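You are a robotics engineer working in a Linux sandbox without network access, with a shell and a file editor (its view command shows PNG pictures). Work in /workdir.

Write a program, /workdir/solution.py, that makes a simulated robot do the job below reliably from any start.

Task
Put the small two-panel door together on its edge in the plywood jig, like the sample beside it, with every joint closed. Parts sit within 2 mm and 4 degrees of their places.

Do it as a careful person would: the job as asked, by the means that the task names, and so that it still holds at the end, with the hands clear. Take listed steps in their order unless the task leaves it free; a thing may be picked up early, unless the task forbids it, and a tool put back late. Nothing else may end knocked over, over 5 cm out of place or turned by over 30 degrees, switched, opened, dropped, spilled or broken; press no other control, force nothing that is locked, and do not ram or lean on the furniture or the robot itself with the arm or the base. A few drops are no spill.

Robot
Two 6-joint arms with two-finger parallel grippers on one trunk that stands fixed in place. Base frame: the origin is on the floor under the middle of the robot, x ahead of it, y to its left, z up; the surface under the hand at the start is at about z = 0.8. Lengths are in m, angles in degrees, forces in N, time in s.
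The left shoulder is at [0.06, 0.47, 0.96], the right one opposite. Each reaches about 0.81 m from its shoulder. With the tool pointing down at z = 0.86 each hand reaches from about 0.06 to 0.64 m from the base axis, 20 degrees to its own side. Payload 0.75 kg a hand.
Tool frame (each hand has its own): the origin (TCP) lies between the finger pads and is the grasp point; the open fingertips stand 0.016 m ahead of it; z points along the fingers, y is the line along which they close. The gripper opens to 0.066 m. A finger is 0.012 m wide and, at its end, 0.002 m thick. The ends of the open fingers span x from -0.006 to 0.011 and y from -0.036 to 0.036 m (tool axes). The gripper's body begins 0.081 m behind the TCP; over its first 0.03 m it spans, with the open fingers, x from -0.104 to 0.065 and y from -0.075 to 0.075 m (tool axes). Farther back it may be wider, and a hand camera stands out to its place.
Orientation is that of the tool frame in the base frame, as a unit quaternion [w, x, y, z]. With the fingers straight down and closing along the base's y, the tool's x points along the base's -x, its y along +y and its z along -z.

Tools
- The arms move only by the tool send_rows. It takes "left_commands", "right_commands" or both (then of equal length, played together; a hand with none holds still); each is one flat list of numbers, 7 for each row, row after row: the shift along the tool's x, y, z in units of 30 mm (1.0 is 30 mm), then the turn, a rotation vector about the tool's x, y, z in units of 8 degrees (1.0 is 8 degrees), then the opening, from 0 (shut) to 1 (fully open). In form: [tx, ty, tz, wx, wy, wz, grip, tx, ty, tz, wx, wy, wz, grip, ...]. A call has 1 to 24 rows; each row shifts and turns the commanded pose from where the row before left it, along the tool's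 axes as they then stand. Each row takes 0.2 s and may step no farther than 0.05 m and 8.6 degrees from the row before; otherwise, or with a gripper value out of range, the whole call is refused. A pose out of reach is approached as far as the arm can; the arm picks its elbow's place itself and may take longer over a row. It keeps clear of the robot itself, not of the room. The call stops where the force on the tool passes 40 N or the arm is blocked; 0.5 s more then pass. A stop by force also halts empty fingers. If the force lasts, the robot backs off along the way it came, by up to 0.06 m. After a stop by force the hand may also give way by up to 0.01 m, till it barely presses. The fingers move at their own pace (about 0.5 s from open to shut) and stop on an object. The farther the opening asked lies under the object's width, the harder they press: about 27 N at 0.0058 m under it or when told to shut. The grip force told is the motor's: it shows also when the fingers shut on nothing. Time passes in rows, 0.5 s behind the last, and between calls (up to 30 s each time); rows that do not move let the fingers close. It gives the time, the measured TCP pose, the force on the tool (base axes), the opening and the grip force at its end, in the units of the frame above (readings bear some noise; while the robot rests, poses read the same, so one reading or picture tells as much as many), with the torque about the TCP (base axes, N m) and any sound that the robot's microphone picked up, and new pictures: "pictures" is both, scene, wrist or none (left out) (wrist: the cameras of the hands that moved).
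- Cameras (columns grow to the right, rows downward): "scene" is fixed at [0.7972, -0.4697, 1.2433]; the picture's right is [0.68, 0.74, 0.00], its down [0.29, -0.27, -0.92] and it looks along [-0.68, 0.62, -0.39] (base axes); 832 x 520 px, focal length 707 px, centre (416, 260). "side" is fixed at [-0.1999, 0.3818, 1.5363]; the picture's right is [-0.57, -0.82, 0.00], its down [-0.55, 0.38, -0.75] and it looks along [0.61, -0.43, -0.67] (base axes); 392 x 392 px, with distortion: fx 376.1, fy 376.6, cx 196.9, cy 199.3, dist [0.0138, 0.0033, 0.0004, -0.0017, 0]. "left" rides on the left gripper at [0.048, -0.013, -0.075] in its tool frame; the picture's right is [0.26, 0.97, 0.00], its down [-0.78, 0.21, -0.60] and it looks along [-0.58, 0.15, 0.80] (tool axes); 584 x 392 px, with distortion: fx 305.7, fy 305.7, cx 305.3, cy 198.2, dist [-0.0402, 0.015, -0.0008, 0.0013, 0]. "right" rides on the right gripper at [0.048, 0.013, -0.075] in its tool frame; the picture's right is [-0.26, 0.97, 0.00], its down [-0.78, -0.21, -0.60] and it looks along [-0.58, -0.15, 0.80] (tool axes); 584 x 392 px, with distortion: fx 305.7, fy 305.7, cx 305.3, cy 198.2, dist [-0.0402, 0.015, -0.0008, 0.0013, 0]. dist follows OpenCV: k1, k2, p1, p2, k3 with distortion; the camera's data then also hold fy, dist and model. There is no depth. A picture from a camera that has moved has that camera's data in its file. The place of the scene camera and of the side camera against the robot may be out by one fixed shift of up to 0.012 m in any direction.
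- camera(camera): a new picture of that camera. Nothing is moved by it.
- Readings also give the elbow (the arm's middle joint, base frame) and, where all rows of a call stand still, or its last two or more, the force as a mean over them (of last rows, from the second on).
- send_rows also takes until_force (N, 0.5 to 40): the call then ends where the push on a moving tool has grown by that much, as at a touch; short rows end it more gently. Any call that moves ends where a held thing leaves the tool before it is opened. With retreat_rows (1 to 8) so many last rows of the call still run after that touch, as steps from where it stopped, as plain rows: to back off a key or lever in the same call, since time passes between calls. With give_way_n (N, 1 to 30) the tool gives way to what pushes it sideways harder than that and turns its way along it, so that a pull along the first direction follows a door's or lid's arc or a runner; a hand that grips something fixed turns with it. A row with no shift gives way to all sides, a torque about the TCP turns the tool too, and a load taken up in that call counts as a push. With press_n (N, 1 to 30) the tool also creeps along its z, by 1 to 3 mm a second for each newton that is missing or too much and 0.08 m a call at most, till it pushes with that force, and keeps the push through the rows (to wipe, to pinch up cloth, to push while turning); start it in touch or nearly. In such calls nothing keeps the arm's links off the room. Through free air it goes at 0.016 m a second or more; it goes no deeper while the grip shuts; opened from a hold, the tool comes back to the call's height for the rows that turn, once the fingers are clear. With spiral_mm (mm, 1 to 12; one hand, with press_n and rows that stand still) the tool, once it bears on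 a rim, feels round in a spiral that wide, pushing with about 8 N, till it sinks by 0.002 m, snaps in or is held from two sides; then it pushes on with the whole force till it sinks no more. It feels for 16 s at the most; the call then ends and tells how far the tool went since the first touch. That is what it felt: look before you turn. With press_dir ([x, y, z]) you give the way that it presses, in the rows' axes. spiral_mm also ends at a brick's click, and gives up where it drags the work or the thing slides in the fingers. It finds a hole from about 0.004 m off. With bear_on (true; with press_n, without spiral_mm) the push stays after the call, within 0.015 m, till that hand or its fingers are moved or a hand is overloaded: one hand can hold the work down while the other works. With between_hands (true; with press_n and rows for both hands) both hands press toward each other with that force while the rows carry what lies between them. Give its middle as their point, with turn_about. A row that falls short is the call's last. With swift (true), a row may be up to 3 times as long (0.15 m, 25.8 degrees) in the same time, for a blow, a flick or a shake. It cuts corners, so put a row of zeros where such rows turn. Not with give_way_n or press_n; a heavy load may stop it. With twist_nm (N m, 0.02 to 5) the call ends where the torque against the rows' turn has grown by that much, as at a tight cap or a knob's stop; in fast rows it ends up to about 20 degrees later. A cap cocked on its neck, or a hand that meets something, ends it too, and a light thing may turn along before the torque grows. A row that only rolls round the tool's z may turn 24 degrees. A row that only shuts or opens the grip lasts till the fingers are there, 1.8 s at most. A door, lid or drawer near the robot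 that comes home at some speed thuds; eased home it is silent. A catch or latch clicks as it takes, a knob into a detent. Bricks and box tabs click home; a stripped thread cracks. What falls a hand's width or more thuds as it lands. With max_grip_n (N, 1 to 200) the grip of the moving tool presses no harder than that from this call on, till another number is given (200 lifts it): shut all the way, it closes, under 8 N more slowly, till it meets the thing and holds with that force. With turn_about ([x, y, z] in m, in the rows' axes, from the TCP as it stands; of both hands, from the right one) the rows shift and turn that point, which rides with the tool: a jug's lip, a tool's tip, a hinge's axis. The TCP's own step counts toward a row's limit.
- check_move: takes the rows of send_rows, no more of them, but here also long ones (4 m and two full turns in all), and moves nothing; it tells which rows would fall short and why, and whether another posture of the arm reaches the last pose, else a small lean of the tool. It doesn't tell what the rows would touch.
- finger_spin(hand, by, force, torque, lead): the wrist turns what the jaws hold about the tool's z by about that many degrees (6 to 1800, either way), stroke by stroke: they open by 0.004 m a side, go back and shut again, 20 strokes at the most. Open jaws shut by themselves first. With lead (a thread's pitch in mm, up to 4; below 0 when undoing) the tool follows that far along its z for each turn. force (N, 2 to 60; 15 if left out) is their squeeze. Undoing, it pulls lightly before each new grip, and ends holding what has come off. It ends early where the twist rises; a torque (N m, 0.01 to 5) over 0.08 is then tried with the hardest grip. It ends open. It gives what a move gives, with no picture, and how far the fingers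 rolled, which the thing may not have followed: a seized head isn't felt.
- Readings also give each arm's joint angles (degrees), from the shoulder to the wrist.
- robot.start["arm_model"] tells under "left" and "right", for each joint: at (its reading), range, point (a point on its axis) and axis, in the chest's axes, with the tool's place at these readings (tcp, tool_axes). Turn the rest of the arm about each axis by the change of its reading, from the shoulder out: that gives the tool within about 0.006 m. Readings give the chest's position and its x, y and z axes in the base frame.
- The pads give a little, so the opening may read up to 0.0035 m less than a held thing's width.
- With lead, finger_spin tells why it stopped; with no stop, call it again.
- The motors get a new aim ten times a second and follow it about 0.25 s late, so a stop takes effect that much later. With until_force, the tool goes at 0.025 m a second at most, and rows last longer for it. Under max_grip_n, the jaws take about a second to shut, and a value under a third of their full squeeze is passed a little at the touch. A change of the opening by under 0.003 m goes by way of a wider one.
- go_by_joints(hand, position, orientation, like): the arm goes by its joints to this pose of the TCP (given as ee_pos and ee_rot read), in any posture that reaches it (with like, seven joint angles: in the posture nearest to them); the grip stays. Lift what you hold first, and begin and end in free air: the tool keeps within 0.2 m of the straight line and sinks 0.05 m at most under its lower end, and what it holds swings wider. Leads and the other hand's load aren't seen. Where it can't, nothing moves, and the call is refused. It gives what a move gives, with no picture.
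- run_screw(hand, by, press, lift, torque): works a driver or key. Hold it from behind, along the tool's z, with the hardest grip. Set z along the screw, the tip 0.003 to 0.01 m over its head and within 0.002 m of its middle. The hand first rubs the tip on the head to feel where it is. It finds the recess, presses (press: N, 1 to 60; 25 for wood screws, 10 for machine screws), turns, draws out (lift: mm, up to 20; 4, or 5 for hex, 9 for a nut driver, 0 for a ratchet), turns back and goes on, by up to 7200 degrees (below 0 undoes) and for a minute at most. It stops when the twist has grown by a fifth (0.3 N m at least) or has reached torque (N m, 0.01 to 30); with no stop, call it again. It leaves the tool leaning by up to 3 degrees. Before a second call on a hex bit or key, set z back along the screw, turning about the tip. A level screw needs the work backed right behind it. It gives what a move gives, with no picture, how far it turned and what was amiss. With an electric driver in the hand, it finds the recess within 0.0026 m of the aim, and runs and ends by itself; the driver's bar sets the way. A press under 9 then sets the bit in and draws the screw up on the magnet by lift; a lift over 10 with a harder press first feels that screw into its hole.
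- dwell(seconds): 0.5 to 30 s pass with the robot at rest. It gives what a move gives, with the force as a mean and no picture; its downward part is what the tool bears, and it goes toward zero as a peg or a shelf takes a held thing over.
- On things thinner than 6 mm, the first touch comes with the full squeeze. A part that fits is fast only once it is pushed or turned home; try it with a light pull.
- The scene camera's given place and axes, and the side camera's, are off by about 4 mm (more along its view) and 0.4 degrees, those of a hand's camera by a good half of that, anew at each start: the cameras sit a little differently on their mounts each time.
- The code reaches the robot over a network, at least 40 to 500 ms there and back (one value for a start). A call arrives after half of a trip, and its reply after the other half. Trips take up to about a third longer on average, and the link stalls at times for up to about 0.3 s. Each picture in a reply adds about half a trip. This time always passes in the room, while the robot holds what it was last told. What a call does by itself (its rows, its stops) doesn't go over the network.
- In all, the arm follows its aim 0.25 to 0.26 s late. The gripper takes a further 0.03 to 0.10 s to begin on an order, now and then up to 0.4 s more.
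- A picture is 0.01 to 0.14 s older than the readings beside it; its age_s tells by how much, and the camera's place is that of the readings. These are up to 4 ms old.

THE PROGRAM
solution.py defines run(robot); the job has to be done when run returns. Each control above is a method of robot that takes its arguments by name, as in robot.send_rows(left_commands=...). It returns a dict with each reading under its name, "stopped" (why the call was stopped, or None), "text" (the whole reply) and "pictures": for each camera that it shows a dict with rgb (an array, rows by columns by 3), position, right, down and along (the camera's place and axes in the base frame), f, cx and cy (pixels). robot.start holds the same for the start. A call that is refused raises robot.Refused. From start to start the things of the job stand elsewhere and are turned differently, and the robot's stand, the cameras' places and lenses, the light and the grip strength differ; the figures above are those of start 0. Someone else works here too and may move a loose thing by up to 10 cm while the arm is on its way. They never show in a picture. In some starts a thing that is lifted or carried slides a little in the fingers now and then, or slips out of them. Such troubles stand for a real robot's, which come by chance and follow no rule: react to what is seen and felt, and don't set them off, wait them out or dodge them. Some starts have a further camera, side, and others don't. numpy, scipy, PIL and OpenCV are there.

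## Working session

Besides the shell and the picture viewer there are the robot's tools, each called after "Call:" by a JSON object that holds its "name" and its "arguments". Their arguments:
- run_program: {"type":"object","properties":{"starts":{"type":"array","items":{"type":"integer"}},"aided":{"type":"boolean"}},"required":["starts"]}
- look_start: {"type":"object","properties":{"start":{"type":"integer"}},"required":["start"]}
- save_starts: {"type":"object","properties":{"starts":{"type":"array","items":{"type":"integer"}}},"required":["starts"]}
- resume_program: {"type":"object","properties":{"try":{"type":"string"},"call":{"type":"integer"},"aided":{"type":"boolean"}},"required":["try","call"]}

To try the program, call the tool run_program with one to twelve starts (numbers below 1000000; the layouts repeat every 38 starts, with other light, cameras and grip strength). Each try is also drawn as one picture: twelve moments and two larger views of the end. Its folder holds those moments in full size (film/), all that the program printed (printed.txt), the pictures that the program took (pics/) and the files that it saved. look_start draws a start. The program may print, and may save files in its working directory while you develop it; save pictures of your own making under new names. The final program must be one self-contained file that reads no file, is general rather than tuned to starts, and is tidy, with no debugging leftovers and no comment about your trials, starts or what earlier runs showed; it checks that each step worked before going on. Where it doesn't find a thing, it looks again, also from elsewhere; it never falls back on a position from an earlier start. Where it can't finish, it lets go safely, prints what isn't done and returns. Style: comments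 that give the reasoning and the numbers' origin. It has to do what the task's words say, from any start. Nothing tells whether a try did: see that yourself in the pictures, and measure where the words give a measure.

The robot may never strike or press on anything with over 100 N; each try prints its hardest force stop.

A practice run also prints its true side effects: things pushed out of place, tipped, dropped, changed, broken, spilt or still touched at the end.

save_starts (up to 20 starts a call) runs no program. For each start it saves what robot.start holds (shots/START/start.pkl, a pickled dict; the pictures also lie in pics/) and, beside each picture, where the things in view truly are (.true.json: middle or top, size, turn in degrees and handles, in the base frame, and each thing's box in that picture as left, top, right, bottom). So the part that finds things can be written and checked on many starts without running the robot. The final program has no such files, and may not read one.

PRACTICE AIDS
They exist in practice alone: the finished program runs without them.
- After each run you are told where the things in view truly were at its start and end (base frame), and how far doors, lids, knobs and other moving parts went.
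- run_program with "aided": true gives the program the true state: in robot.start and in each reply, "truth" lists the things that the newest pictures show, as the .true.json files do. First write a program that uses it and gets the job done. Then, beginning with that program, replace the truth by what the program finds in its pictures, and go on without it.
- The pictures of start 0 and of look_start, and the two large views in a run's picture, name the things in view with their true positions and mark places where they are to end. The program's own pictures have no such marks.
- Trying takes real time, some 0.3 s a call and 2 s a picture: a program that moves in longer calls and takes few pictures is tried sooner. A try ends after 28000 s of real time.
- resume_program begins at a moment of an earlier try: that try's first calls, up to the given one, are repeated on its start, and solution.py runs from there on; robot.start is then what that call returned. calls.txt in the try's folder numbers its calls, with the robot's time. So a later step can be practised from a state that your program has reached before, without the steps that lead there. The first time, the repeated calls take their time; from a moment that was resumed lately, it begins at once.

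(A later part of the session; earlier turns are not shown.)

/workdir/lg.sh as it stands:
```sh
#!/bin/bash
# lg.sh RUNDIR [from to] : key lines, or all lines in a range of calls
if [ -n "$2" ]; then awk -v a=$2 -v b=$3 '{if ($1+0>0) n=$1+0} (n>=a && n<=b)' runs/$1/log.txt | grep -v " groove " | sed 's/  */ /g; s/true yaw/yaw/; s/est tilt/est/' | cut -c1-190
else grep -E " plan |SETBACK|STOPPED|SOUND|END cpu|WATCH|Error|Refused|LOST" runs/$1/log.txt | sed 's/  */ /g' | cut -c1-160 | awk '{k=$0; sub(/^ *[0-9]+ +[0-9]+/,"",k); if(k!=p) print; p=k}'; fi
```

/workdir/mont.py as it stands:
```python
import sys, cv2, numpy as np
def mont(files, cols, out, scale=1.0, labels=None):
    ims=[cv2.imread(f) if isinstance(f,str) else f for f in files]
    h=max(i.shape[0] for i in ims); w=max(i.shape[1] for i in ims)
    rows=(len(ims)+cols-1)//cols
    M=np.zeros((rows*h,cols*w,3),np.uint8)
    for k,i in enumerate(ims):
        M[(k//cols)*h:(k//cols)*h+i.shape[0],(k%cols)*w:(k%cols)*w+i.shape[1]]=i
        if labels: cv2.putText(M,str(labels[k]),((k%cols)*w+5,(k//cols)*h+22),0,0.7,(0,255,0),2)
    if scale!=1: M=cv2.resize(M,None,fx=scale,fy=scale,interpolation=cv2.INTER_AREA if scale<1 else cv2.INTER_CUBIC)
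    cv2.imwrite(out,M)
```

```bash
cd /workdir; for s in 50 53 60 61; do echo "=== $s"; ./lg.sh 020_start$s | cut -c1-130; done
```

```text
=== 50
 16 61 plan bottom stile stile#33 0.89 right [] 
 32 102 plan cross rail rail#37 1.26 right [] 
 34 112 track rail#37 0.05/0.12/0.34 LOST col 0.26 at [-336.06 108.52 21.83] rv [ 69.13 -66.13 -67.03] ERR [ 30.94 -62.48 12.83] t
 34 112 SETBACK the rail is not where it was 
 49 172 track rail#37 0.08/0.12/0.25 LOST col 0.06 at [-349.2 131.25 8.48] rv [ 70.07 -64.81 -66.32] ERR [ 17.8 -39.75 -0.52] true
 49 172 plan cross rail rail#37 1.45 right [] 
 56 201 STOPPED stopped in row 18 (right hand): the held thing left the tool; the commanded pose is now the measured one t: 200.7 
 56 201 SETBACK the right arm was stopped (stopped in row 18 (right hand): the held thing left the tool; the commanded pose is now
 71 253 plan cross rail rail#37 1.35 right [] 
 87 300 plan right rail rail#35 1.62 right [] 
 96 330 track stile#33 0.00/0.00/0.00 LOST col 1.00 at [ 0.49 -0.18 29.47] rv [ 0.1 0.56 179.99] ERR [-0.51 -0.18 0.47] true yaw -
106 353 plan left rail rail#36 1.66 right [] 
134 425 plan left panel panel#39 0.90 left [] 
162 502 plan right panel panel#38 3.75 left [] 
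169 527 STOPPED stopped in row 9 (left hand): the held thing left the tool; the commanded pose is now the measured one t: 527.4 | 
169 527 SETBACK the left arm was stopped (stopped in row 9 (left hand): the held thing left the tool; the commanded pose is now th
195 636 SETBACK no right panel is to be found 
302 1098 plan right panel panel#38 inf None [stile#34] 
334 1203 STOPPED stopped in row 15 (right hand): the held thing left the tool; the commanded pose is now the measured one t: 1202.
334 1203 SETBACK the right arm was stopped (stopped in row 15 (right hand): the held thing left the tool; the commanded pose is no
349 1260 plan right panel panel#38 5.58 right [] 
373 1324 plan top stile stile#34 inf None [] 
373 1324 SETBACK no hand gets at the stile 
WATCHDOG
=== 53
 16 59 plan bottom stile stile#34 0.93 left [] 
 30 96 plan right rail rail#36 1.18 right [] 
 45 138 plan cross rail rail#35 1.87 left [] 
 95 262 SETBACK the rail does not go in 
141 408 plan cross rail rail#37 4.45 left [] 
162 462 plan left panel panel#39 0.30 left [] 
172 494 track rail#37 0.44/0.57/0.56 LOST col 0.92 at [-0.94 0.4 96.4 ] rv [ 1.38 179.82 -0.72] ERR [ 5.06 1.4 -2.6 ] true yaw -90
172 494 track panel#39 0.38/0.53/0.48 LOST col 0.90 at [ 44.25 -1.63 230.48] rv [ 0.3 15.01 1.04] ERR [ 3.25 0.37 14.48] true yaw 
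174 499 track rail#37 0.63/0.70/0.61 LOST col 0.95 at [-0.09 0.51 96.68] rv [ -0.41 -179.61 0.34] ERR [ 5.91 1.51 -2.32] true yaw 
174 499 track panel#39 0.49/0.43/0.47 LOST col 0.86 at [ 46.78 -1.81 237.94] rv [ 0.64 13.89 1.35] ERR [ 5.78 0.19 21.94] true yaw
174 499 SETBACK the panel is not to be made out in the hand 
181 520 track rail#37 0.52/0.57/0.56 LOST col 0.93 at [ 0.18 0.43 96.93] rv [ -0.83 -179.99 0.16] ERR [ 6.18 1.43 -2.07] true yaw 
181 520 SETBACK the left arm cannot go straight there 
213 630 plan left panel panel#39 0.32 left [] 
236 691 plan right panel panel#38 1.34 left [] 
244 718 STOPPED stopped in row 9 (left hand): the held thing left the tool; the commanded pose is now the measured one t: 717.6 | 
244 718 SETBACK the left arm was stopped (stopped in row 9 (left hand): the held thing left the tool; the commanded pose is now th
269 820 plan right panel panel#38 2.61 left [] 
270 834 track panel#38 0.52/0.45/0.40 LOST col 0.44 at [ 359.49 -149.87 84.6 ] rv [-111.27 98.46 -30.76] ERR [ 110.49 -211.87 23.6
270 834 SETBACK the panel is not where it was 
286 896 track panel#38 0.24/0.24/0.27 LOST col 0.46 at [ 360.28 -149.36 84.47] rv [-110.9 99.23 -30.66] ERR [ 111.28 -211.36 23.47
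298 948 SETBACK no right panel is to be found 
WATCHDOG
=== 60
 16 56 plan bottom stile stile#34 4.55 right [rail#35] 
 24 81 SOUND [heard: thud] 
 26 84 track rail#35 0.20/0.27/0.39 LOST col 0.00 at [-130.57 208.9 -1.51] rv [-71.87 -62.4 72.29] ERR [ 20.43 273.9 -10.51] true 
 26 84 SETBACK the rail is not where it was put down 
 41 137 track rail#35 0.29/0.32/0.29 LOST col 0.03 at [-129.12 211.58 -2.84] rv [-77.74 -68.09 69.26] ERR [ 21.88 276.58 -11.84] t
 53 185 plan bottom stile stile#34 0.58 right [] 
 69 226 plan cross rail rail#37 1.52 right [] 
 81 263 track stile#34 0.00/0.00/0.00 LOST col 1.00 at [ 0.05 0.53 29.69] rv [ 0.12 -0.1 0. ] ERR [0.05 0.53 0.69] true yaw 90.0 t
 88 275 plan left rail rail#36 1.56 right [] 
 98 304 track stile#34 0.00/0.00/0.00 LOST col 1.00 at [ 0.01 0.57 29.64] rv [ 0. -0.1 -0.01] ERR [0.01 0.57 0.64] true yaw 90.0 t
102 310 track stile#34 0.00/0.00/0.00 LOST col 1.00 at [-0. 0.57 29.63] rv [ 0. -0.1 -0.01] ERR [-0. 0.57 -0.37] true yaw 90.0 til
105 315 SETBACK no right rail is to be found 
132 421 plan right rail rail#35 3.77 left [] 
134 432 track rail#35 0.11/0.18/0.24 LOST col 0.63 at [ 323.91 -104.1 132.19] rv [-32.9 99.73 30.41] ERR [ 211.91 -104.1 35.19] tr
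134 432 SETBACK the rail is not where it was 
152 496 track rail#35 0.31/0.22/0.45 LOST col 0.49 at [340.23 -98.4 134.69] rv [-27.45 101.21 26.73] ERR [228.23 -98.4 37.69] true
164 545 SETBACK no right rail is to be found 
269 966 plan right rail rail#35 4.00 left [] 
270 975 track rail#35 0.29/0.29/0.27 LOST col 0.73 at [ 333.97 -104.55 126.17] rv [ 115.49 31.88 -102.4 ] ERR [ 221.97 -104.55 29.
270 975 SETBACK the rail is not where it was 
288 1043 track rail#35 0.25/0.23/0.18 LOST col 0.43 at [ 337.92 -101.64 127.18] rv [ 114.11 32.27 -103.79] ERR [ 225.92 -101.64 30
300 1092 SETBACK no right rail is to be found 
353 1299 plan right rail rail#35 6.39 left [] 
355 1309 track rail#35 0.28/0.27/0.27 LOST col 0.70 at [371.17 -80.16 96.46] rv [ 0.41 -2.71 32.41] ERR [259.17 -80.16 -0.54] true
355 1309 SETBACK the rail is not where it was 
373 1375 track rail#35 0.25/0.35/0.32 LOST col 0.60 at [373.41 -78.31 95.37] rv [-0.11 -2.78 35.12] ERR [261.41 -78.31 -1.63] true
WATCHDOG
=== 61
 15 59 plan bottom stile stile#34 4.89 left [] 
 45 133 plan right rail rail#37 1.19 right [] 
 51 154 STOPPED stopped in row 9 (right hand): the held thing left the tool; the commanded pose is now the measured one t: 154.2 |
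 51 154 SETBACK the right arm was stopped (stopped in row 9 (right hand): the held thing left the tool; the commanded pose is now 
 65 206 plan right rail rail#37 1.20 right [] 
 81 249 plan cross rail rail#36 0.73 right [] 
 97 288 plan left rail rail#35 7.11 right [] 
 99 300 track rail#35 0.69/0.70/0.69 LOST col 0.97 at [-219.89 -68.34 9.55] rv [-79.14 50.58 -49.41] ERR [ 0.11 -0.34 0.55] true y
 99 300 SETBACK the rail is not where it was 
113 354 plan left rail rail#35 7.61 right [] 
114 362 track rail#35 0.67/0.68/0.68 LOST col 0.95 at [-219.86 -68.29 9.52] rv [-79. 50.64 -49.44] ERR [ 0.14 -0.29 0.52] true yaw
114 362 SETBACK the rail is not where it was 
129 415 plan left rail rail#35 7.46 right [] 
158 486 plan left panel panel#39 1.01 left [] 
183 547 plan right panel panel#38 4.26 left [] 
207 623 track rail#37 0.69/0.69/0.66 LOST col 1.00 at [-111.85 -0.75 97.18] rv [0.32 0.12 0.31] ERR [0.15 0.25 0.18] true yaw 90.0
221 650 plan top stile stile#33 inf None [] 
221 650 SETBACK no hand gets at the stile 
237 708 track stile#34 0.68/0.69/0.71 LOST col 1.00 at [ 0.19 -0.25 30.31] rv [-0.42 0.46 0.12] ERR [ 0.19 -0.25 1.31] true yaw -9
237 708 plan top stile stile#33 inf None [] 
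237 708 SETBACK no hand gets at the stile 
252 762 track stile#34 0.60/0.69/0.63 LOST col 1.00 at [ 0.22 -0.09 30.58] rv [-0.18 0.38 0.13] ERR [ 0.22 -0.09 1.58] true yaw -9
252 762 plan top stile stile#33 inf None [] 
252 762 SETBACK no hand gets at the stile 
266 817 track stile#34 0.69/0.71/0.76 LOST col 1.00 at [ 0.17 -0.14 30.93] rv [-0.59 0.32 0.11] ERR [ 0.17 -0.14 1.93] true yaw -9
266 817 plan top stile stile#33 inf None [] 
266 817 SETBACK no hand gets at the stile 
280 868 plan top stile stile#33 inf None [] 
280 868 SETBACK no hand gets at the stile 
293 918 track stile#34 0.64/0.70/0.72 LOST col 1.00 at [ 0.28 -0.26 31.16] rv [-1.26 0.25 0.18] ERR [ 0.28 -0.26 2.16] true yaw -9
293 918 plan top stile stile#33 inf None [] 
293 918 SETBACK no hand gets at the stile 
305 965 plan top stile stile#33 inf None [] 
305 965 SETBACK no hand gets at the stile 
319 1015 plan top stile stile#33 inf None [] 
319 1015 SETBACK no hand gets at the stile 
333 1068 plan top stile stile#33 inf None [] 
333 1068 SETBACK no hand gets at the stile 
347 1122 plan top stile stile#33 inf None [] 
347 1122 SETBACK no hand gets at the stile 
347 1122 END cpu 88.59 
```

```bash
cd /workdir; ./lg.sh 020_start50 134 197 | grep -v "track rail\|track stile\|push\|peck" | cut -c1-170; sed -n 160,172p runs/020_start50/calls.txt | cut -c1-200
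```

```text
134 425 placed left rail rail#36 True at [113.14 -0.33 96.65] rv [ 0.18 0.34 -179.74] ERR [ 0.14 -0.33 -0.35] yaw -89.0 tilt 0 est 0.2
134 425 plan left panel panel#39 0.90 left [] 
138 443 track panel#39 0.80/0.85/0.84 col 1.00 at [250.52 117.95 61.51] rv [-0.31 -0.13 -0.35] ERR [ 0.52 -0.05 0.51] yaw -90.0 tilt 0 est 0.3
140 448 grasp panel#39 left [-1.52 0.48 -0.31] [ 0. -0.38 -0.92] [[ 0. 0. 39.]] 13.00 
142 452 track panel#39 0.82/0.78/0.80 col 0.66 at [250.05 118.76 105.01] rv [-0.65 1.98 -0.35] ERR [-0.95 -0.24 0.01] yaw -90.0 tilt 1 est 2.1
142 452 deliver left [left panel right panel] [0.62 inf inf inf inf inf inf inf] 
145 468 observer 5.74 150 [-215.95 9.66 27.03] 
146 468 track panel#39 0.80/0.81/0.80 col 1.00 at [ 55.78 -1.45 239.15] rv [-0.15 -2.19 0.17] ERR [ 0.78 -0.45 0.15] yaw -90.0 tilt 2 est 2.2
146 468 see panel#39 [ 1.03 1.76 140.97 0.9 1.69 144.41] 0.29 
162 502 track panel#39 0.67/0.66/0.67 col 1.00 at [55.85 -0.36 96.38] rv [0.27 0.18 0.4 ] ERR [ 0.85 -0.36 0.38] yaw -90.0 tilt 0 est 0.3
162 502 placed left panel panel#39 True at [55.85 -0.36 96.38] rv [0.27 0.18 0.4 ] ERR [ 0.85 -0.36 0.38] yaw -90.0 tilt 0 est 0.3
162 502 plan right panel panel#38 3.75 left [] 
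165 518 track panel#38 0.81/0.81/0.73 col 1.00 at [250.72 62.11 61.36] rv [-0.29 -0.01 -0.17] ERR [0.72 0.11 0.36] yaw -90.0 tilt 0 est 0.3
167 523 grasp panel#38 left [ 0.33 -0.34 1.77] [ 0.01 0. -1. ] [[ 0. 0. 30.]] 13.00 
169 527 STOPPED stopped in row 9 (left hand): the held thing left the tool; the commanded pose is now the measured one t: 527.4 | left_ee_pos: [0.3352, 0.219, 0.9495] | l
169 527 SETBACK the left arm was stopped (stopped in row 9 (left hand): the held thing left the tool; the commanded pose is now the measured one) 
183 585 track panel#39 0.75/0.78/0.72 col 0.99 at [54.59 -0.08 96.57] rv [-0.07 0.1 0.31] ERR [-0.41 -0.08 0.57] yaw -90.0 tilt 0 est 0.1
195 636 stock [panel#39 stile#33 stile#34 rail#35 rail#36 rail#37] [panel#38] [bottom stile cross rail right rail left rail left panel] 
 panel#39 PANEL [0. 0.] at [54.61 -0.05 96.57] rv [-0.07 0.13 0.31] ERR [-0.39 -0.05 0.57] yaw -90.0 tilt 0 est 0.1
 stile#33 STILE [8. 0.] at [ 0.21 -0.52 29.81] rv [ -0.34 0.42 179.95] ERR [ 0.21 -0.52 0.81] yaw -90.0 tilt 0 est 0.3
 stile#34 STILE [ 0. -8.] at [ 38.31 121.2 17.28] rv [-179.76 6.5 -0.01] ERR [0.31 0.2 0.28] yaw -94.0 tilt 180 est 179.9
 rail#35 END_RAIL [ 8. -8.] at [-111.97 -0.56 96.96] rv [ 0.06 -0.02 -0.19] ERR [ 0.03 0.44 -0.04] yaw 90.0 tilt 0 est 0.1
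 rail#36 END_RAIL [ 0.17 -8. ] at [112.98 -0.36 96.95] rv [ -0.04 -0.08 -179.79] ERR [-0.02 -0.36 -0.05] yaw -90.0 tilt 0 est 0.1
 rail#37 CROSS_RAIL [8. 8.] at [ 0.21 -0.64 96.9 ] rv [-0.04 -0.06 0.09] ERR [ 0.21 0.36 -0.1 ] yaw -90.0 tilt 0 est 0.1
195 636 SETBACK no right panel is to be found 
160 497.8 s send_rows
161 500.6 s send_rows
162 501.6 s send_rows
163 508.7 s send_rows
164 513.9 s send_rows
165 518.5 s send_rows
166 520.6 s send_rows
167 523.3 s send_rows
168 524.7 s send_rows
169 527.4 s send_rows
170 532.5 s send_rows
171 537.7 s send_rows
172 542.3 s send_rows
```

View /workdir/runs/020_start50/film.png

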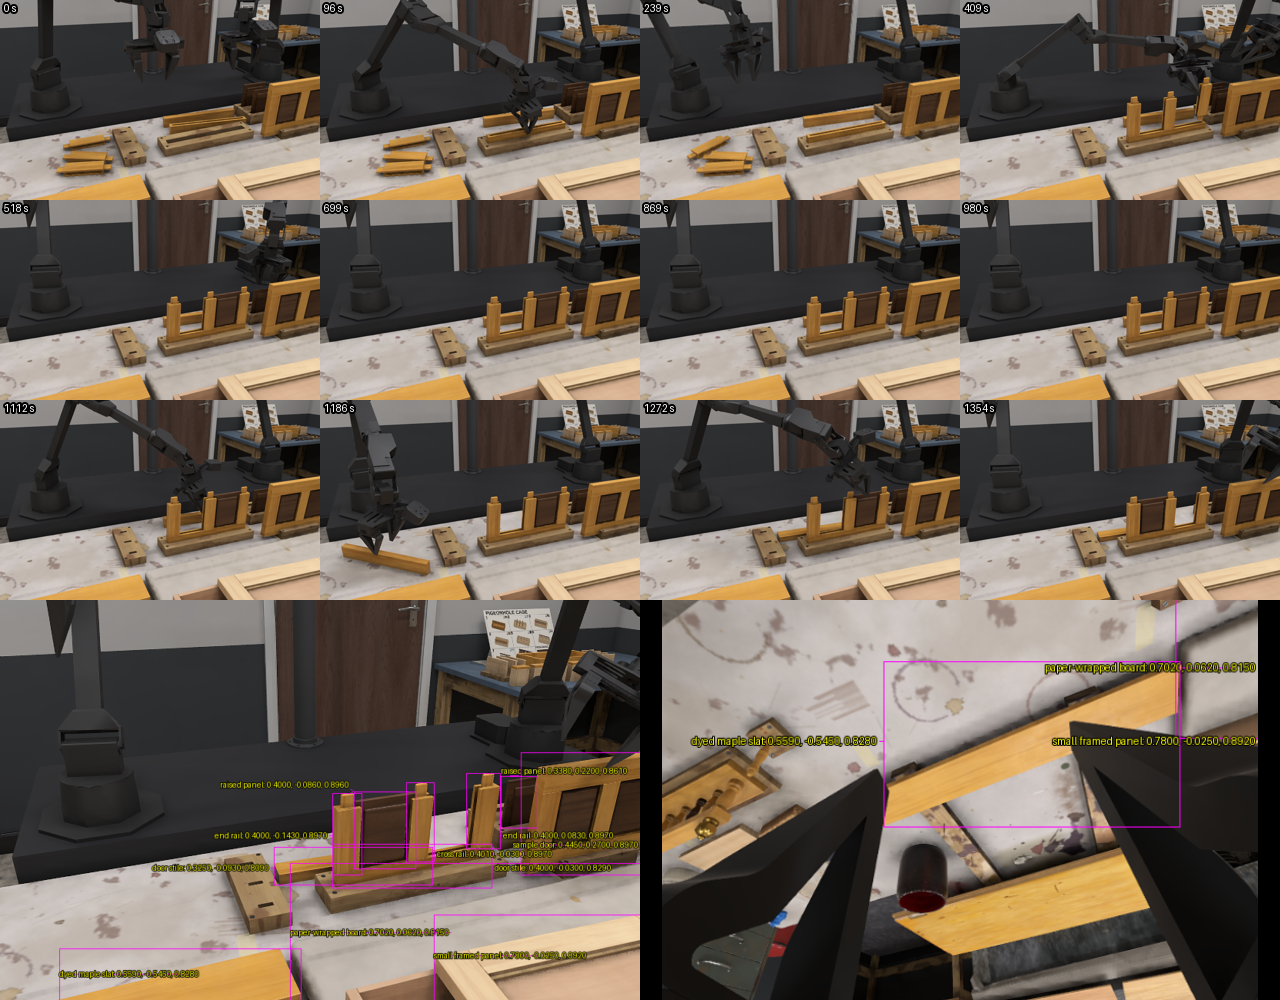

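```bash
cd /workdir; grep -H "left the tool" runs/0{15,16,17,18,19,20}_start*/log.txt | sed 's/  */ /g' | cut -c1-100 | sed 's/STOPPED stopped in//'; ./lg.sh 020_start53 14 70 | grep -v "track stile\|candidate" | cut -c1-170
```

```text
runs/016_start7/log.txt:321 891  row 10 (right hand): the held thing left the tool
runs/016_start7/log.txt:321 891 SETBACK the right arm was stopped (stopped in row 10 (right hand): t
runs/017_start7/log.txt: 82 288  row 9 (left hand): the held thing left the tool; 
runs/017_start7/log.txt: 82 288 SETBACK the left arm was stopped (stopped in row 9 (left hand): the 
runs/017_start7/log.txt:114 404  row 10 (right hand): the held thing left the tool
runs/017_start7/log.txt:114 404 SETBACK the right arm was stopped (stopped in row 10 (right hand): t
runs/019_start39/log.txt: 22 87  row 17 (right hand): the held thing left the tool
runs/019_start39/log.txt: 22 87 SETBACK the right arm was stopped (stopped in row 17 (right hand): t
runs/019_start39/log.txt:163 493  row 7 (right hand): the held thing left the tool
runs/019_start39/log.txt:163 493 SETBACK the right arm was stopped (stopped in row 7 (right hand): t
runs/019_start41/log.txt: 64 194  row 8 (right hand): the held thing left the tool
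runs/019_start41/log.txt: 64 194 SETBACK the right arm was stopped (stopped in row 8 (right hand): t
runs/019_start45/log.txt: 99 268  row 9 (right hand): the held thing left the tool
runs/019_start45/log.txt: 99 268 SETBACK the right arm was stopped (stopped in row 9 (right hand): t
runs/019_start46/log.txt: 41 138  row 8 (right hand): the held thing left the tool
runs/019_start46/log.txt: 41 138 SETBACK the right arm was stopped (stopped in row 8 (right hand): t
runs/020_start50/log.txt: 56 201  row 18 (right hand): the held thing left the too
runs/020_start50/log.txt: 56 201 SETBACK the right arm was stopped (stopped in row 18 (right hand): 
runs/020_start50/log.txt:169 527  row 9 (left hand): the held thing left the tool;
runs/020_start50/log.txt:169 527 SETBACK the left arm was stopped (stopped in row 9 (left hand): the
runs/020_start50/log.txt:334 1203  row 15 (right hand): the held thing left the to
runs/020_start50/log.txt:334 1203 SETBACK the right arm was stopped (stopped in row 15 (right hand):
runs/020_start53/log.txt:244 718  row 9 (left hand): the held thing left the tool;
runs/020_start53/log.txt:244 718 SETBACK the left arm was stopped (stopped in row 9 (left hand): the
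runs/020_start61/log.txt: 51 154  row 9 (right hand): the held thing left the tool
runs/020_start61/log.txt: 51 154 SETBACK the right arm was stopped (stopped in row 9 (right hand): t
 16 59 track panel#38 0.77/0.76/0.74 col 1.00 at [250.26 62.44 61.3 ] rv [ 0.69 -0.13 -0.15] ERR [0.26 0.44 0.3 ] yaw -90.0 tilt 0 est 0.7
 16 59 track panel#39 0.81/0.81/0.82 col 1.00 at [250.22 118.22 61.38] rv [ 0.43 0.04 -0.07] ERR [0.22 0.22 0.38] yaw -90.0 tilt 0 est 0.4
 16 59 stock [panel#38 panel#39 stile#33 stile#34 rail#35 rail#36 rail#37] [] [] 
 panel#38 PANEL [0. 0.] at [250.35 62.57 61.24] rv [ 0.49 -0.04 -0.26] ERR [0.35 0.57 0.24] yaw -90.0 tilt 0 est 0.5
 panel#39 PANEL [0. 0.] at [250.32 118.36 61.29] rv [ 0.29 0.1 -0.1 ] ERR [0.32 0.36 0.29] yaw -90.0 tilt 0 est 0.3
 stile#33 STILE [ 0. -8.] at [ 43.34 137.75 17.78] rv [178.97 18.57 0.08] ERR [-0.66 0.75 0.78] yaw -78.0 tilt 180 est 179.9
 stile#34 STILE [8. 0.] at [-11.11 56.76 17.69] rv [-0.26 -0.1 5.55] ERR [-0.11 -0.24 0.69] yaw -84.0 tilt 0 est 0.3
 rail#35 CROSS_RAIL? [4.05 2.25] at [ 63.37 -72.42 15.81] rv [-69.45 -55.67 66.78] ERR [ 0.37 -0.42 0.81] yaw -10.0 tilt 82 est 82.6
 rail#36 END_RAIL? [ 0. -4.46] at [-364.04 108.69 8.49] rv [89.24 11.95 11.9 ] ERR [-0.04 0.69 -0.51] yaw 105.0 tilt 90 est 89.8
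 rail#37 END_RAIL? [0.24 0. ] at [-46.75 -61.68 9.13] rv [ 63.43 -78.05 -77.49] ERR [ 0.25 -0.68 0.13] yaw -12.0 tilt 90 est 90.3
 16 59 plan bottom stile stile#34 0.93 left [] 
 19 75 grasp stile#34 left [ 0.14 -0.98 0.62] [ 0.01 -0.13 -0.99] [[10. 0. 11.]] 18.00 
 21 79 deliver left [bottom stile] [0.16 0.21] 
 23 83 see stile#34 [-1.29 0.02 30.61 -0.82 0.02 31.11] 0.30 
 25 87 peck stile#34 15.60 0.70 0.56 [2.1 3.41] -5.41 
 26 89 push stile#34 -5.00 [-0.13 -0.43 0.19 0.51 -0.43 0.07] 0 
 27 90 see stile#34 [-0.5 -0.3 0.08 0.41 -0.3 0.25] 0.37 
 30 96 placed bottom stile stile#34 True at [-0.27 -0.05 29.82] rv [ 0.01 -0.1 -0.24] ERR [ 0.73 -0.05 0.82] yaw -90.0 tilt 0 est 0.1
 30 96 plan right rail rail#36 1.18 right [] 
 32 110 track rail#36 0.68/0.75/0.67 col 1.00 at [-364.28 108.03 9.05] rv [89.38 11.9 11.99] ERR [-0.28 0.03 0.05] yaw 105.0 tilt 90 est 89.9
 34 114 grasp rail#36 right [ 0.45 -1.33 0.48] [-0.48 -0.13 -0.87] [[ 0. 3. 20.]] 35.00 
 36 118 track rail#36 0.74/0.75/0.76 col 1.00 at [-365.69 109.23 52.7 ] rv [90.15 12.48 12.54] ERR [-0.69 0.23 0.7 ] yaw 105.0 tilt 90 est 90.8
 36 118 deliver right [left rail right rail] [ inf inf 0.45 inf] 
 38 124 track rail#36 0.87 col 1.00 at [-112.64 -1.02 131.12] rv [-0.44 -1.47 -0.6 ] ERR [-2.64 -1.02 1.12] yaw 90.0 tilt 1 est 1.5
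 38 124 see rail#36 [ 1.94 2. 33.91 2.06 1.99 34.37] 0.46 
 40 129 peck rail#36 19.00 0.70 0.63 [4.86 4.86] -6.39 
 41 131 push rail#36 -5.00 [ 4.15 -0.27 1.91 4.03 -0.28 1.82] 0 
 42 132 track rail#36 0.89 col 1.00 at [-112.73 -1.45 98.92] rv [1.25 0.72 0.35] ERR [-2.73 -0.45 1.92] yaw 91.0 tilt 1 est 1.4
 42 132 see rail#36 [ 0.14 -0.88 2.06 -0.01 -0.88 1.83] 0.46 
 45 138 track rail#36 0.96 col 1.00 at [-113.49 -0.35 97.81] rv [ 0.34 -0.31 0.02] ERR [-1.49 -0.35 0.81] yaw 91.0 tilt 0 est 0.5
 45 138 placed right rail rail#36 True at [-113.49 -0.35 97.81] rv [ 0.34 -0.31 0.02] ERR [-1.49 -0.35 0.81] yaw 91.0 tilt 0 est 0.5
 45 138 plan cross rail rail#35 1.87 left [] 
 49 153 track rail#35 0.72/0.75/0.74 col 0.99 at [ 63.26 -72.43 15.81] rv [-68.98 -56.98 65.68] ERR [ 0.26 -0.43 0.81] yaw -10.0 tilt 82 est 83.3
 52 159 grasp rail#35 left [-0.64 -0.92 0.37] [ 0.02 0.01 -1. ] [[ 0. -3. 20.]] 34.00 
 54 163 track rail#35 0.77/0.82/0.81 col 1.00 at [ 64.39 -73.25 60.91] rv [-70.42 -57.4 66.5 ] ERR [ 1.39 -0.25 1.91] yaw -10.0 tilt 82 est 84.3
 55 169 track rail#35 0.87 col 1.00 at [-40.36 31.09 147.07] rv [ 40.47 -89.1 103.55] ERR [0.64 1.09 0.07] yaw 79.0 tilt 81 est 81.1
 56 172 track rail#35 0.87 col 1.00 at [ 23.12 77.95 133.02] rv [ 69.97 6.67 -17.59] ERR [0.12 0.95 1.02] yaw 79.0 tilt 69 est 70.0
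 57 175 track rail#35 0.86 col 1.00 at [ 47.02 51.56 149.95] rv [ 77.79 1.24 -10.55] ERR [0.02 0.56 0.95] yaw 83.0 tilt 77 est 77.7
 58 178 track rail#35 0.84/0.82/0.82 col 1.00 at [ 48.51 25.05 131.15] rv [92.53 3.34 -0.88] ERR [0.51 0.05 0.15] yaw 92.0 tilt 92 est 92.6
 58 178 deliver left [cross rail] [0.89 inf inf inf] 
 60 185 track rail#35 0.83/0.96 col 1.00 at [ 1.38 0.92 126.75] rv [ 3.17 -0.21 1.57] ERR [ 0.38 -0.08 -0.25] yaw 91.0 tilt 3 est 3.2
 60 185 see rail#35 [-4.63 1.76 29.81 -5.15 1.76 29.89] 0.44 
 62 189 peck rail#35 19.00 0.70 0.61 [4.43 4.47] -7.30 
 64 194 push rail#35 -0.87 [ 1.96 -0.75 7.36 2.1 -0.75 7.57] 1 
 66 199 push rail#35 -0.80 [ 1.94 -0.67 7.44 2.02 -0.67 7.55] 2 
 68 204 push rail#35 -0.71 [ 2.25 -0.87 7.35 2.42 -0.87 7.45] 3 
 69 205 track rail#35 0.96 col 1.00 at [ -0.9 -0.75 104.92] rv [ 0.98 -1.2 -0.47] ERR [ 0.1 0.25 -0.08] yaw 89.0 tilt 2 est 1.6
 69 205 see rail#35 [-0.69 0.78 7.76 -0.58 0.77 8.13] 0.45 
```

```bash
cd /workdir; awk '{if ($1+0>0) n=$1+0} (n>=14 && n<=112)' runs/020_start53/log.txt | grep " groove " | grep "rail#35" | sed 's/  */ /g' | cut -c1-150; ./lg.sh 020_start53 95 172 | grep -v "track stile\|candidate\|peck" | cut -c1-170 | head -50; python -c "
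from mont import mont
import glob
fs=[f for n in ('055','056','057','058') for f in sorted(glob.glob('runs/020_start53/ov/%s_scene*'%n))]+['runs/020_start53/ov/069_left.jpg','runs/020_start53/ov/069_scene.jpg']
mont(fs,2,'v/a.png',0.6)"
```

```text
 16 59 groove rail#35 1 left 1.49 0.9847215 0.93 15 TRUE end rail yaw -10.0 tilt 82 axis [-0.98 0.17 -0.04]
 16 59 groove rail#35 1 left 3.32 0.8568606 0.93 15 TRUE end rail yaw -10.0 tilt 82 axis [-0.98 0.17 -0.04]
 16 59 groove rail#35 1 right 2.94 0.7863222 1.00 9 TRUE end rail yaw -10.0 tilt 82 axis [-0.98 0.17 -0.04]
 16 59 groove rail#35 1 right 2.55 0.7643236 0.93 15 TRUE end rail yaw -10.0 tilt 82 axis [-0.98 0.17 -0.04]
 16 59 groove rail#35 1 right 0.72 1.130352 0.93 15 TRUE end rail yaw -10.0 tilt 82 axis [-0.98 0.17 -0.04]
 16 59 groove rail#35 -1 left 1.26 1.2177387 0.88 8 TRUE end rail yaw -10.0 tilt 82 axis [ 0.98 -0.17 0.04]
 16 59 groove rail#35 -1 right 0.34 1.0511869 0.14 7 TRUE end rail yaw -10.0 tilt 82 axis [ 0.98 -0.17 0.04]
 16 59 groove rail#35 -1 scene 3.05 0.73524463 0.47 15 TRUE end rail yaw -10.0 tilt 82 axis [ 0.98 -0.17 0.04]
 49 153 groove rail#35 1 left 0.05 1.0114765 0.91 11 TRUE end rail yaw -10.0 tilt 82 axis [-0.99 0.17 -0.02]
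 49 153 groove rail#35 -1 scene 2.89 0.656047 0.25 4 TRUE end rail yaw -10.0 tilt 82 axis [ 0.99 -0.17 0.02]
 55 169 groove rail#35 1 scene 3.93 0.98406804 1.00 4 TRUE end rail yaw 79.0 tilt 81 axis [-0.12 -0.65 0.75]
 58 178 groove rail#35 -1 scene 3.93 1.0049193 1.00 11 TRUE end rail yaw 92.0 tilt 92 axis [ 0.03 -1. 0.05]
 98 273 groove rail#35 -1 scene 3.52 0.995969 1.00 10 TRUE end rail yaw 148.0 tilt 37 axis [ 0.83 -0.49 0.27]
101 284 groove rail#35 1 scene 4.08 0.46568078 1.00 4 TRUE end rail yaw -30.0 tilt 94 axis [ 0.76 -0.43 0.5 ]
102 289 groove rail#35 -1 scene 3.76 1.0066379 1.00 5 TRUE end rail yaw 75.0 tilt 103 axis [-0.25 -0.95 0.21]
104 300 groove rail#35 1 right 17.03 0.32381296 1.00 6 TRUE end rail yaw -166.0 tilt 105 axis [-0.52 -0.17 0.83]
 95 262 SETBACK the rail does not go in 
 98 273 track rail#35 0.85 col 1.00 at [ 52.5 -3.83 132.54] rv [23.43 31.59 52.01] ERR [-1.5 0.17 0.54] yaw 148.0 tilt 37 est 37.9
100 281 track rail#35 0.84/0.87 col 1.00 at [-18.17 129.42 129.85] rv [ 46.99 -109.77 -54.22] ERR [0.83 1.42 2.85] yaw -29.0 tilt 111 est 112.0
101 284 track rail#35 0.85 col 1.00 at [ 38.13 85.2 137.78] rv [ 28.89 -97.26 -65.54] ERR [1.13 0.2 0.78] yaw -30.0 tilt 94 est 93.8
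102 289 track rail#35 0.74/0.76/0.79 col 1.00 at [ 76.17 72.49 150.99] rv [103.84 -4.86 -21.34] ERR [ 0.17 0.49 -0.01] yaw 75.0 tilt 103 est 103.1
102 289 deliver left [left rail] [inf inf] 
104 300 track rail#35 0.69/0.80/0.78 col 1.00 at [-88.5 123.88 139.57] rv [-113.49 -77.33 -110.99] ERR [-1.5 1.88 0.57] yaw -166.0 tilt 105 est 102.0
106 304 grasp rail#35 right [ 0.71 -0.7 0.51] [ 0.16 0.54 -0.83] [[ 0. 0. -43.]] 18.00 
112 317 track rail#35 0.80/0.89 col 1.00 at [-89.25 122.44 139.8 ] rv [-118.04 -77.85 -108.61] ERR [-2.25 0.44 -0.2 ] yaw -166.0 tilt 105 est 104.9
112 317 deliver right [left rail] [ inf 1.18] 
114 324 track rail#35 0.76/0.87 col 1.00 at [108.94 1.51 135.76] rv [ -1.62 -178.43 -0.66] ERR [-4.06 -1.49 1.76] yaw -89.0 tilt 179 est 178.4
114 324 see rail#35 [-2.39 -4.44 38.54 -2.71 -4.43 39.03] 0.75 
116 332 observer 3.83 59 [-237.98 -60.85 63.73] 
117 333 track rail#35 0.64/0.81/0.82 col 0.99 at [113.37 2.41 134.37] rv [ 0.74 179.4 1.33] ERR [ 0.37 -0.59 0.37] yaw -89.0 tilt 179 est 179.0
117 333 see rail#35 [-3.61 2.46 37.48 -3.78 2.46 37.29] 0.31 
120 340 push rail#35 -5.00 [-0.11 1.23 1.45 -0.1 1.23 1.31] 0 
121 340 track rail#35 0.83/0.81/0.82 col 1.00 at [112.33 0.3 97.82] rv [ -0.41 179.84 -0.13] ERR [ 0.33 -0.7 0.82] yaw -88.0 tilt 179 est 179.8
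121 340 see rail#35 [-0.2 0.55 0.84 -0.18 0.55 0.79] 0.31 
124 346 track rail#35 0.89 col 1.00 at [112.73 -0.45 96.95] rv [ 0.26 -179.82 -0.6 ] ERR [-0.27 -0.45 -0.05] yaw -89.0 tilt 180 est 179.6
124 346 placed left rail rail#35 True at [112.73 -0.45 96.95] rv [ 0.26 -179.82 -0.6 ] ERR [-0.27 -0.45 -0.05] yaw -89.0 tilt 180 est 179.6
141 408 track panel#38 0.69/0.67/0.68 col 1.00 at [250.1 62.31 61.09] rv [ 0.48 -0.13 -0.08] ERR [0.1 0.31 0.09] yaw -90.0 tilt 0 est 0.5
141 408 track panel#39 0.87/0.85/0.85 col 0.99 at [250.15 118.4 61.29] rv [ 0.13 -0.04 0.22] ERR [0.15 0.4 0.29] yaw -90.0 tilt 0 est 0.1
141 408 track rail#35 0.87 col 1.00 at [112.71 -0.31 97.16] rv [ 1.42 -179.8 -0.23] ERR [-0.29 -0.31 0.16] yaw -89.0 tilt 180 est 179.8
141 408 track rail#36 0.87 col 0.99 at [-112.39 -0.4 97.17] rv [-0.02 0.03 0.18] ERR [-0.39 -0.4 0.17] yaw 91.0 tilt 0 est 0.0
141 408 track rail#37 0.91 col 1.00 at [-46.8 -61.25 9.06] rv [ 62.79 -78.44 -77.83] ERR [ 0.2 -0.25 0.06] yaw -12.0 tilt 90 est 90.1
141 408 stock [panel#38 panel#39 stile#33 stile#34 rail#35 rail#36 rail#37] [] [bottom stile right rail left rail] 
 panel#38 PANEL [0. 0.] at [250.13 62.27 61.08] rv [ 0.5 -0.13 -0.08] ERR [0.13 0.27 0.08] yaw -90.0 tilt 0 est 0.5
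 panel#39 PANEL [0. 0.] at [250.16 118.39 61.29] rv [ 0.16 -0.05 0.22] ERR [0.16 0.39 0.29] yaw -90.0 tilt 0 est 0.2
 stile#33 STILE [ 0. -8.] at [ 43.51 137.61 17.41] rv [-178.78 -18.59 -0.13] ERR [-0.49 0.61 0.41] yaw -78.0 tilt 180 est 179.7
 stile#34 STILE [8. 0.] at [-0.2 -0.54 29.63] rv [-0.77 -0.2 0.06] ERR [-0.2 -0.54 0.63] yaw -90.0 tilt 0 est 0.8
 rail#35 END_RAIL [ 8. -6.9] at [112.74 -0.31 97.17] rv [ 1.41 -179.79 -0.22] ERR [-0.26 -0.31 0.17] yaw -89.0 tilt 180 est 179.8
 rail#36 END_RAIL [ 6. -8.] at [-112.41 -0.42 97.16] rv [-0.01 0.02 0.18] ERR [-0.41 -0.42 0.16] yaw 91.0 tilt 0 est 0.0
 rail#37 CROSS_RAIL [0.44 0. ] at [-46.8 -61.25 9.06] rv [ 62.79 -78.44 -77.83] ERR [ 0.2 -0.25 0.06] yaw -12.0 tilt 90 est 90.1
141 408 plan cross rail rail#37 4.45 left [] 
143 421 track rail#37 0.90 col 1.00 at [-47.19 -60.9 9.29] rv [ 63.71 -77.85 -78.67] ERR [-0.19 0.1 0.29] yaw -12.0 tilt 90 est 90.0
146 427 grasp rail#37 left [ 0.06 1.6 12.76] [-0.01 0. -1. ] [[ 0. 0. -43.]] 34.00 
148 431 track rail#37 0.77/0.83/0.90 col 1.00 at [-49.2 -63.9 46.94] rv [ 63.96 -78.02 -80.42] ERR [-1.2 0.1 0.94] yaw -13.0 tilt 90 est 89.8
148 431 deliver left [cross rail] [ inf inf 0.98 inf] 
151 441 track rail#37 0.90 col 1.00 at [ 0.8 -4.42 128.76] rv [ 2.25 179.62 -2.05] ERR [-0.2 -0.42 -0.24] yaw -92.0 tilt 178 est 178.6
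151 441 see rail#37 [ 5.7 1.42 31.83 5.24 1.43 31.72] 0.38 
158 455 push rail#37 2.16 [-0.15 1.5 -0.23 -0.13 1.5 -0.33] 1 
159 456 track rail#37 0.97 col 1.00 at [ 0.69 -0.17 97.23] rv [ 0.26 -179.92 -1.79] ERR [-0.31 -0.17 0.23] yaw -90.0 tilt 179 est 178.9
159 456 see rail#37 [-1.44 0.87 0.23 -1.4 0.87 0.26] 0.38 
162 462 track rail#37 0.96 col 1.00 at [ 0.5 0.28 96.82] rv [ -0.16 -179.85 -0.02] ERR [-0.5 0.28 -0.18] yaw -90.0 tilt 180 est 179.9
162 462 placed cross rail rail#37 True at [ 0.5 0.28 96.82] rv [ -0.16 -179.85 -0.02] ERR [-0.5 0.28 -0.18] yaw -90.0 tilt 180 est 179.9
162 462 plan left panel panel#39 0.30 left [] 
164 472 track panel#39 0.74 col 0.99 at [250.17 118.83 61.22] rv [0.4 0.04 0.61] ERR [0.17 0.83 0.22] yaw -90.0 tilt 0 est 0.4
166 476 grasp panel#39 left [-0.7 -0.9 -0.1] [-0.01 -0. -1. ] [[ 0. 0. 30.]] 13.00 
168 480 track panel#39 0.62 col 0.88 at [254.71 118.99 105.36] rv [ 0.8 -4.37 -0.39] ERR [ 4.71 1.99 26.36] yaw -90.0 tilt 0 est 4.4
168 480 deliver left [left panel right panel] [0.13 inf inf 0.29 inf inf inf inf] 
```

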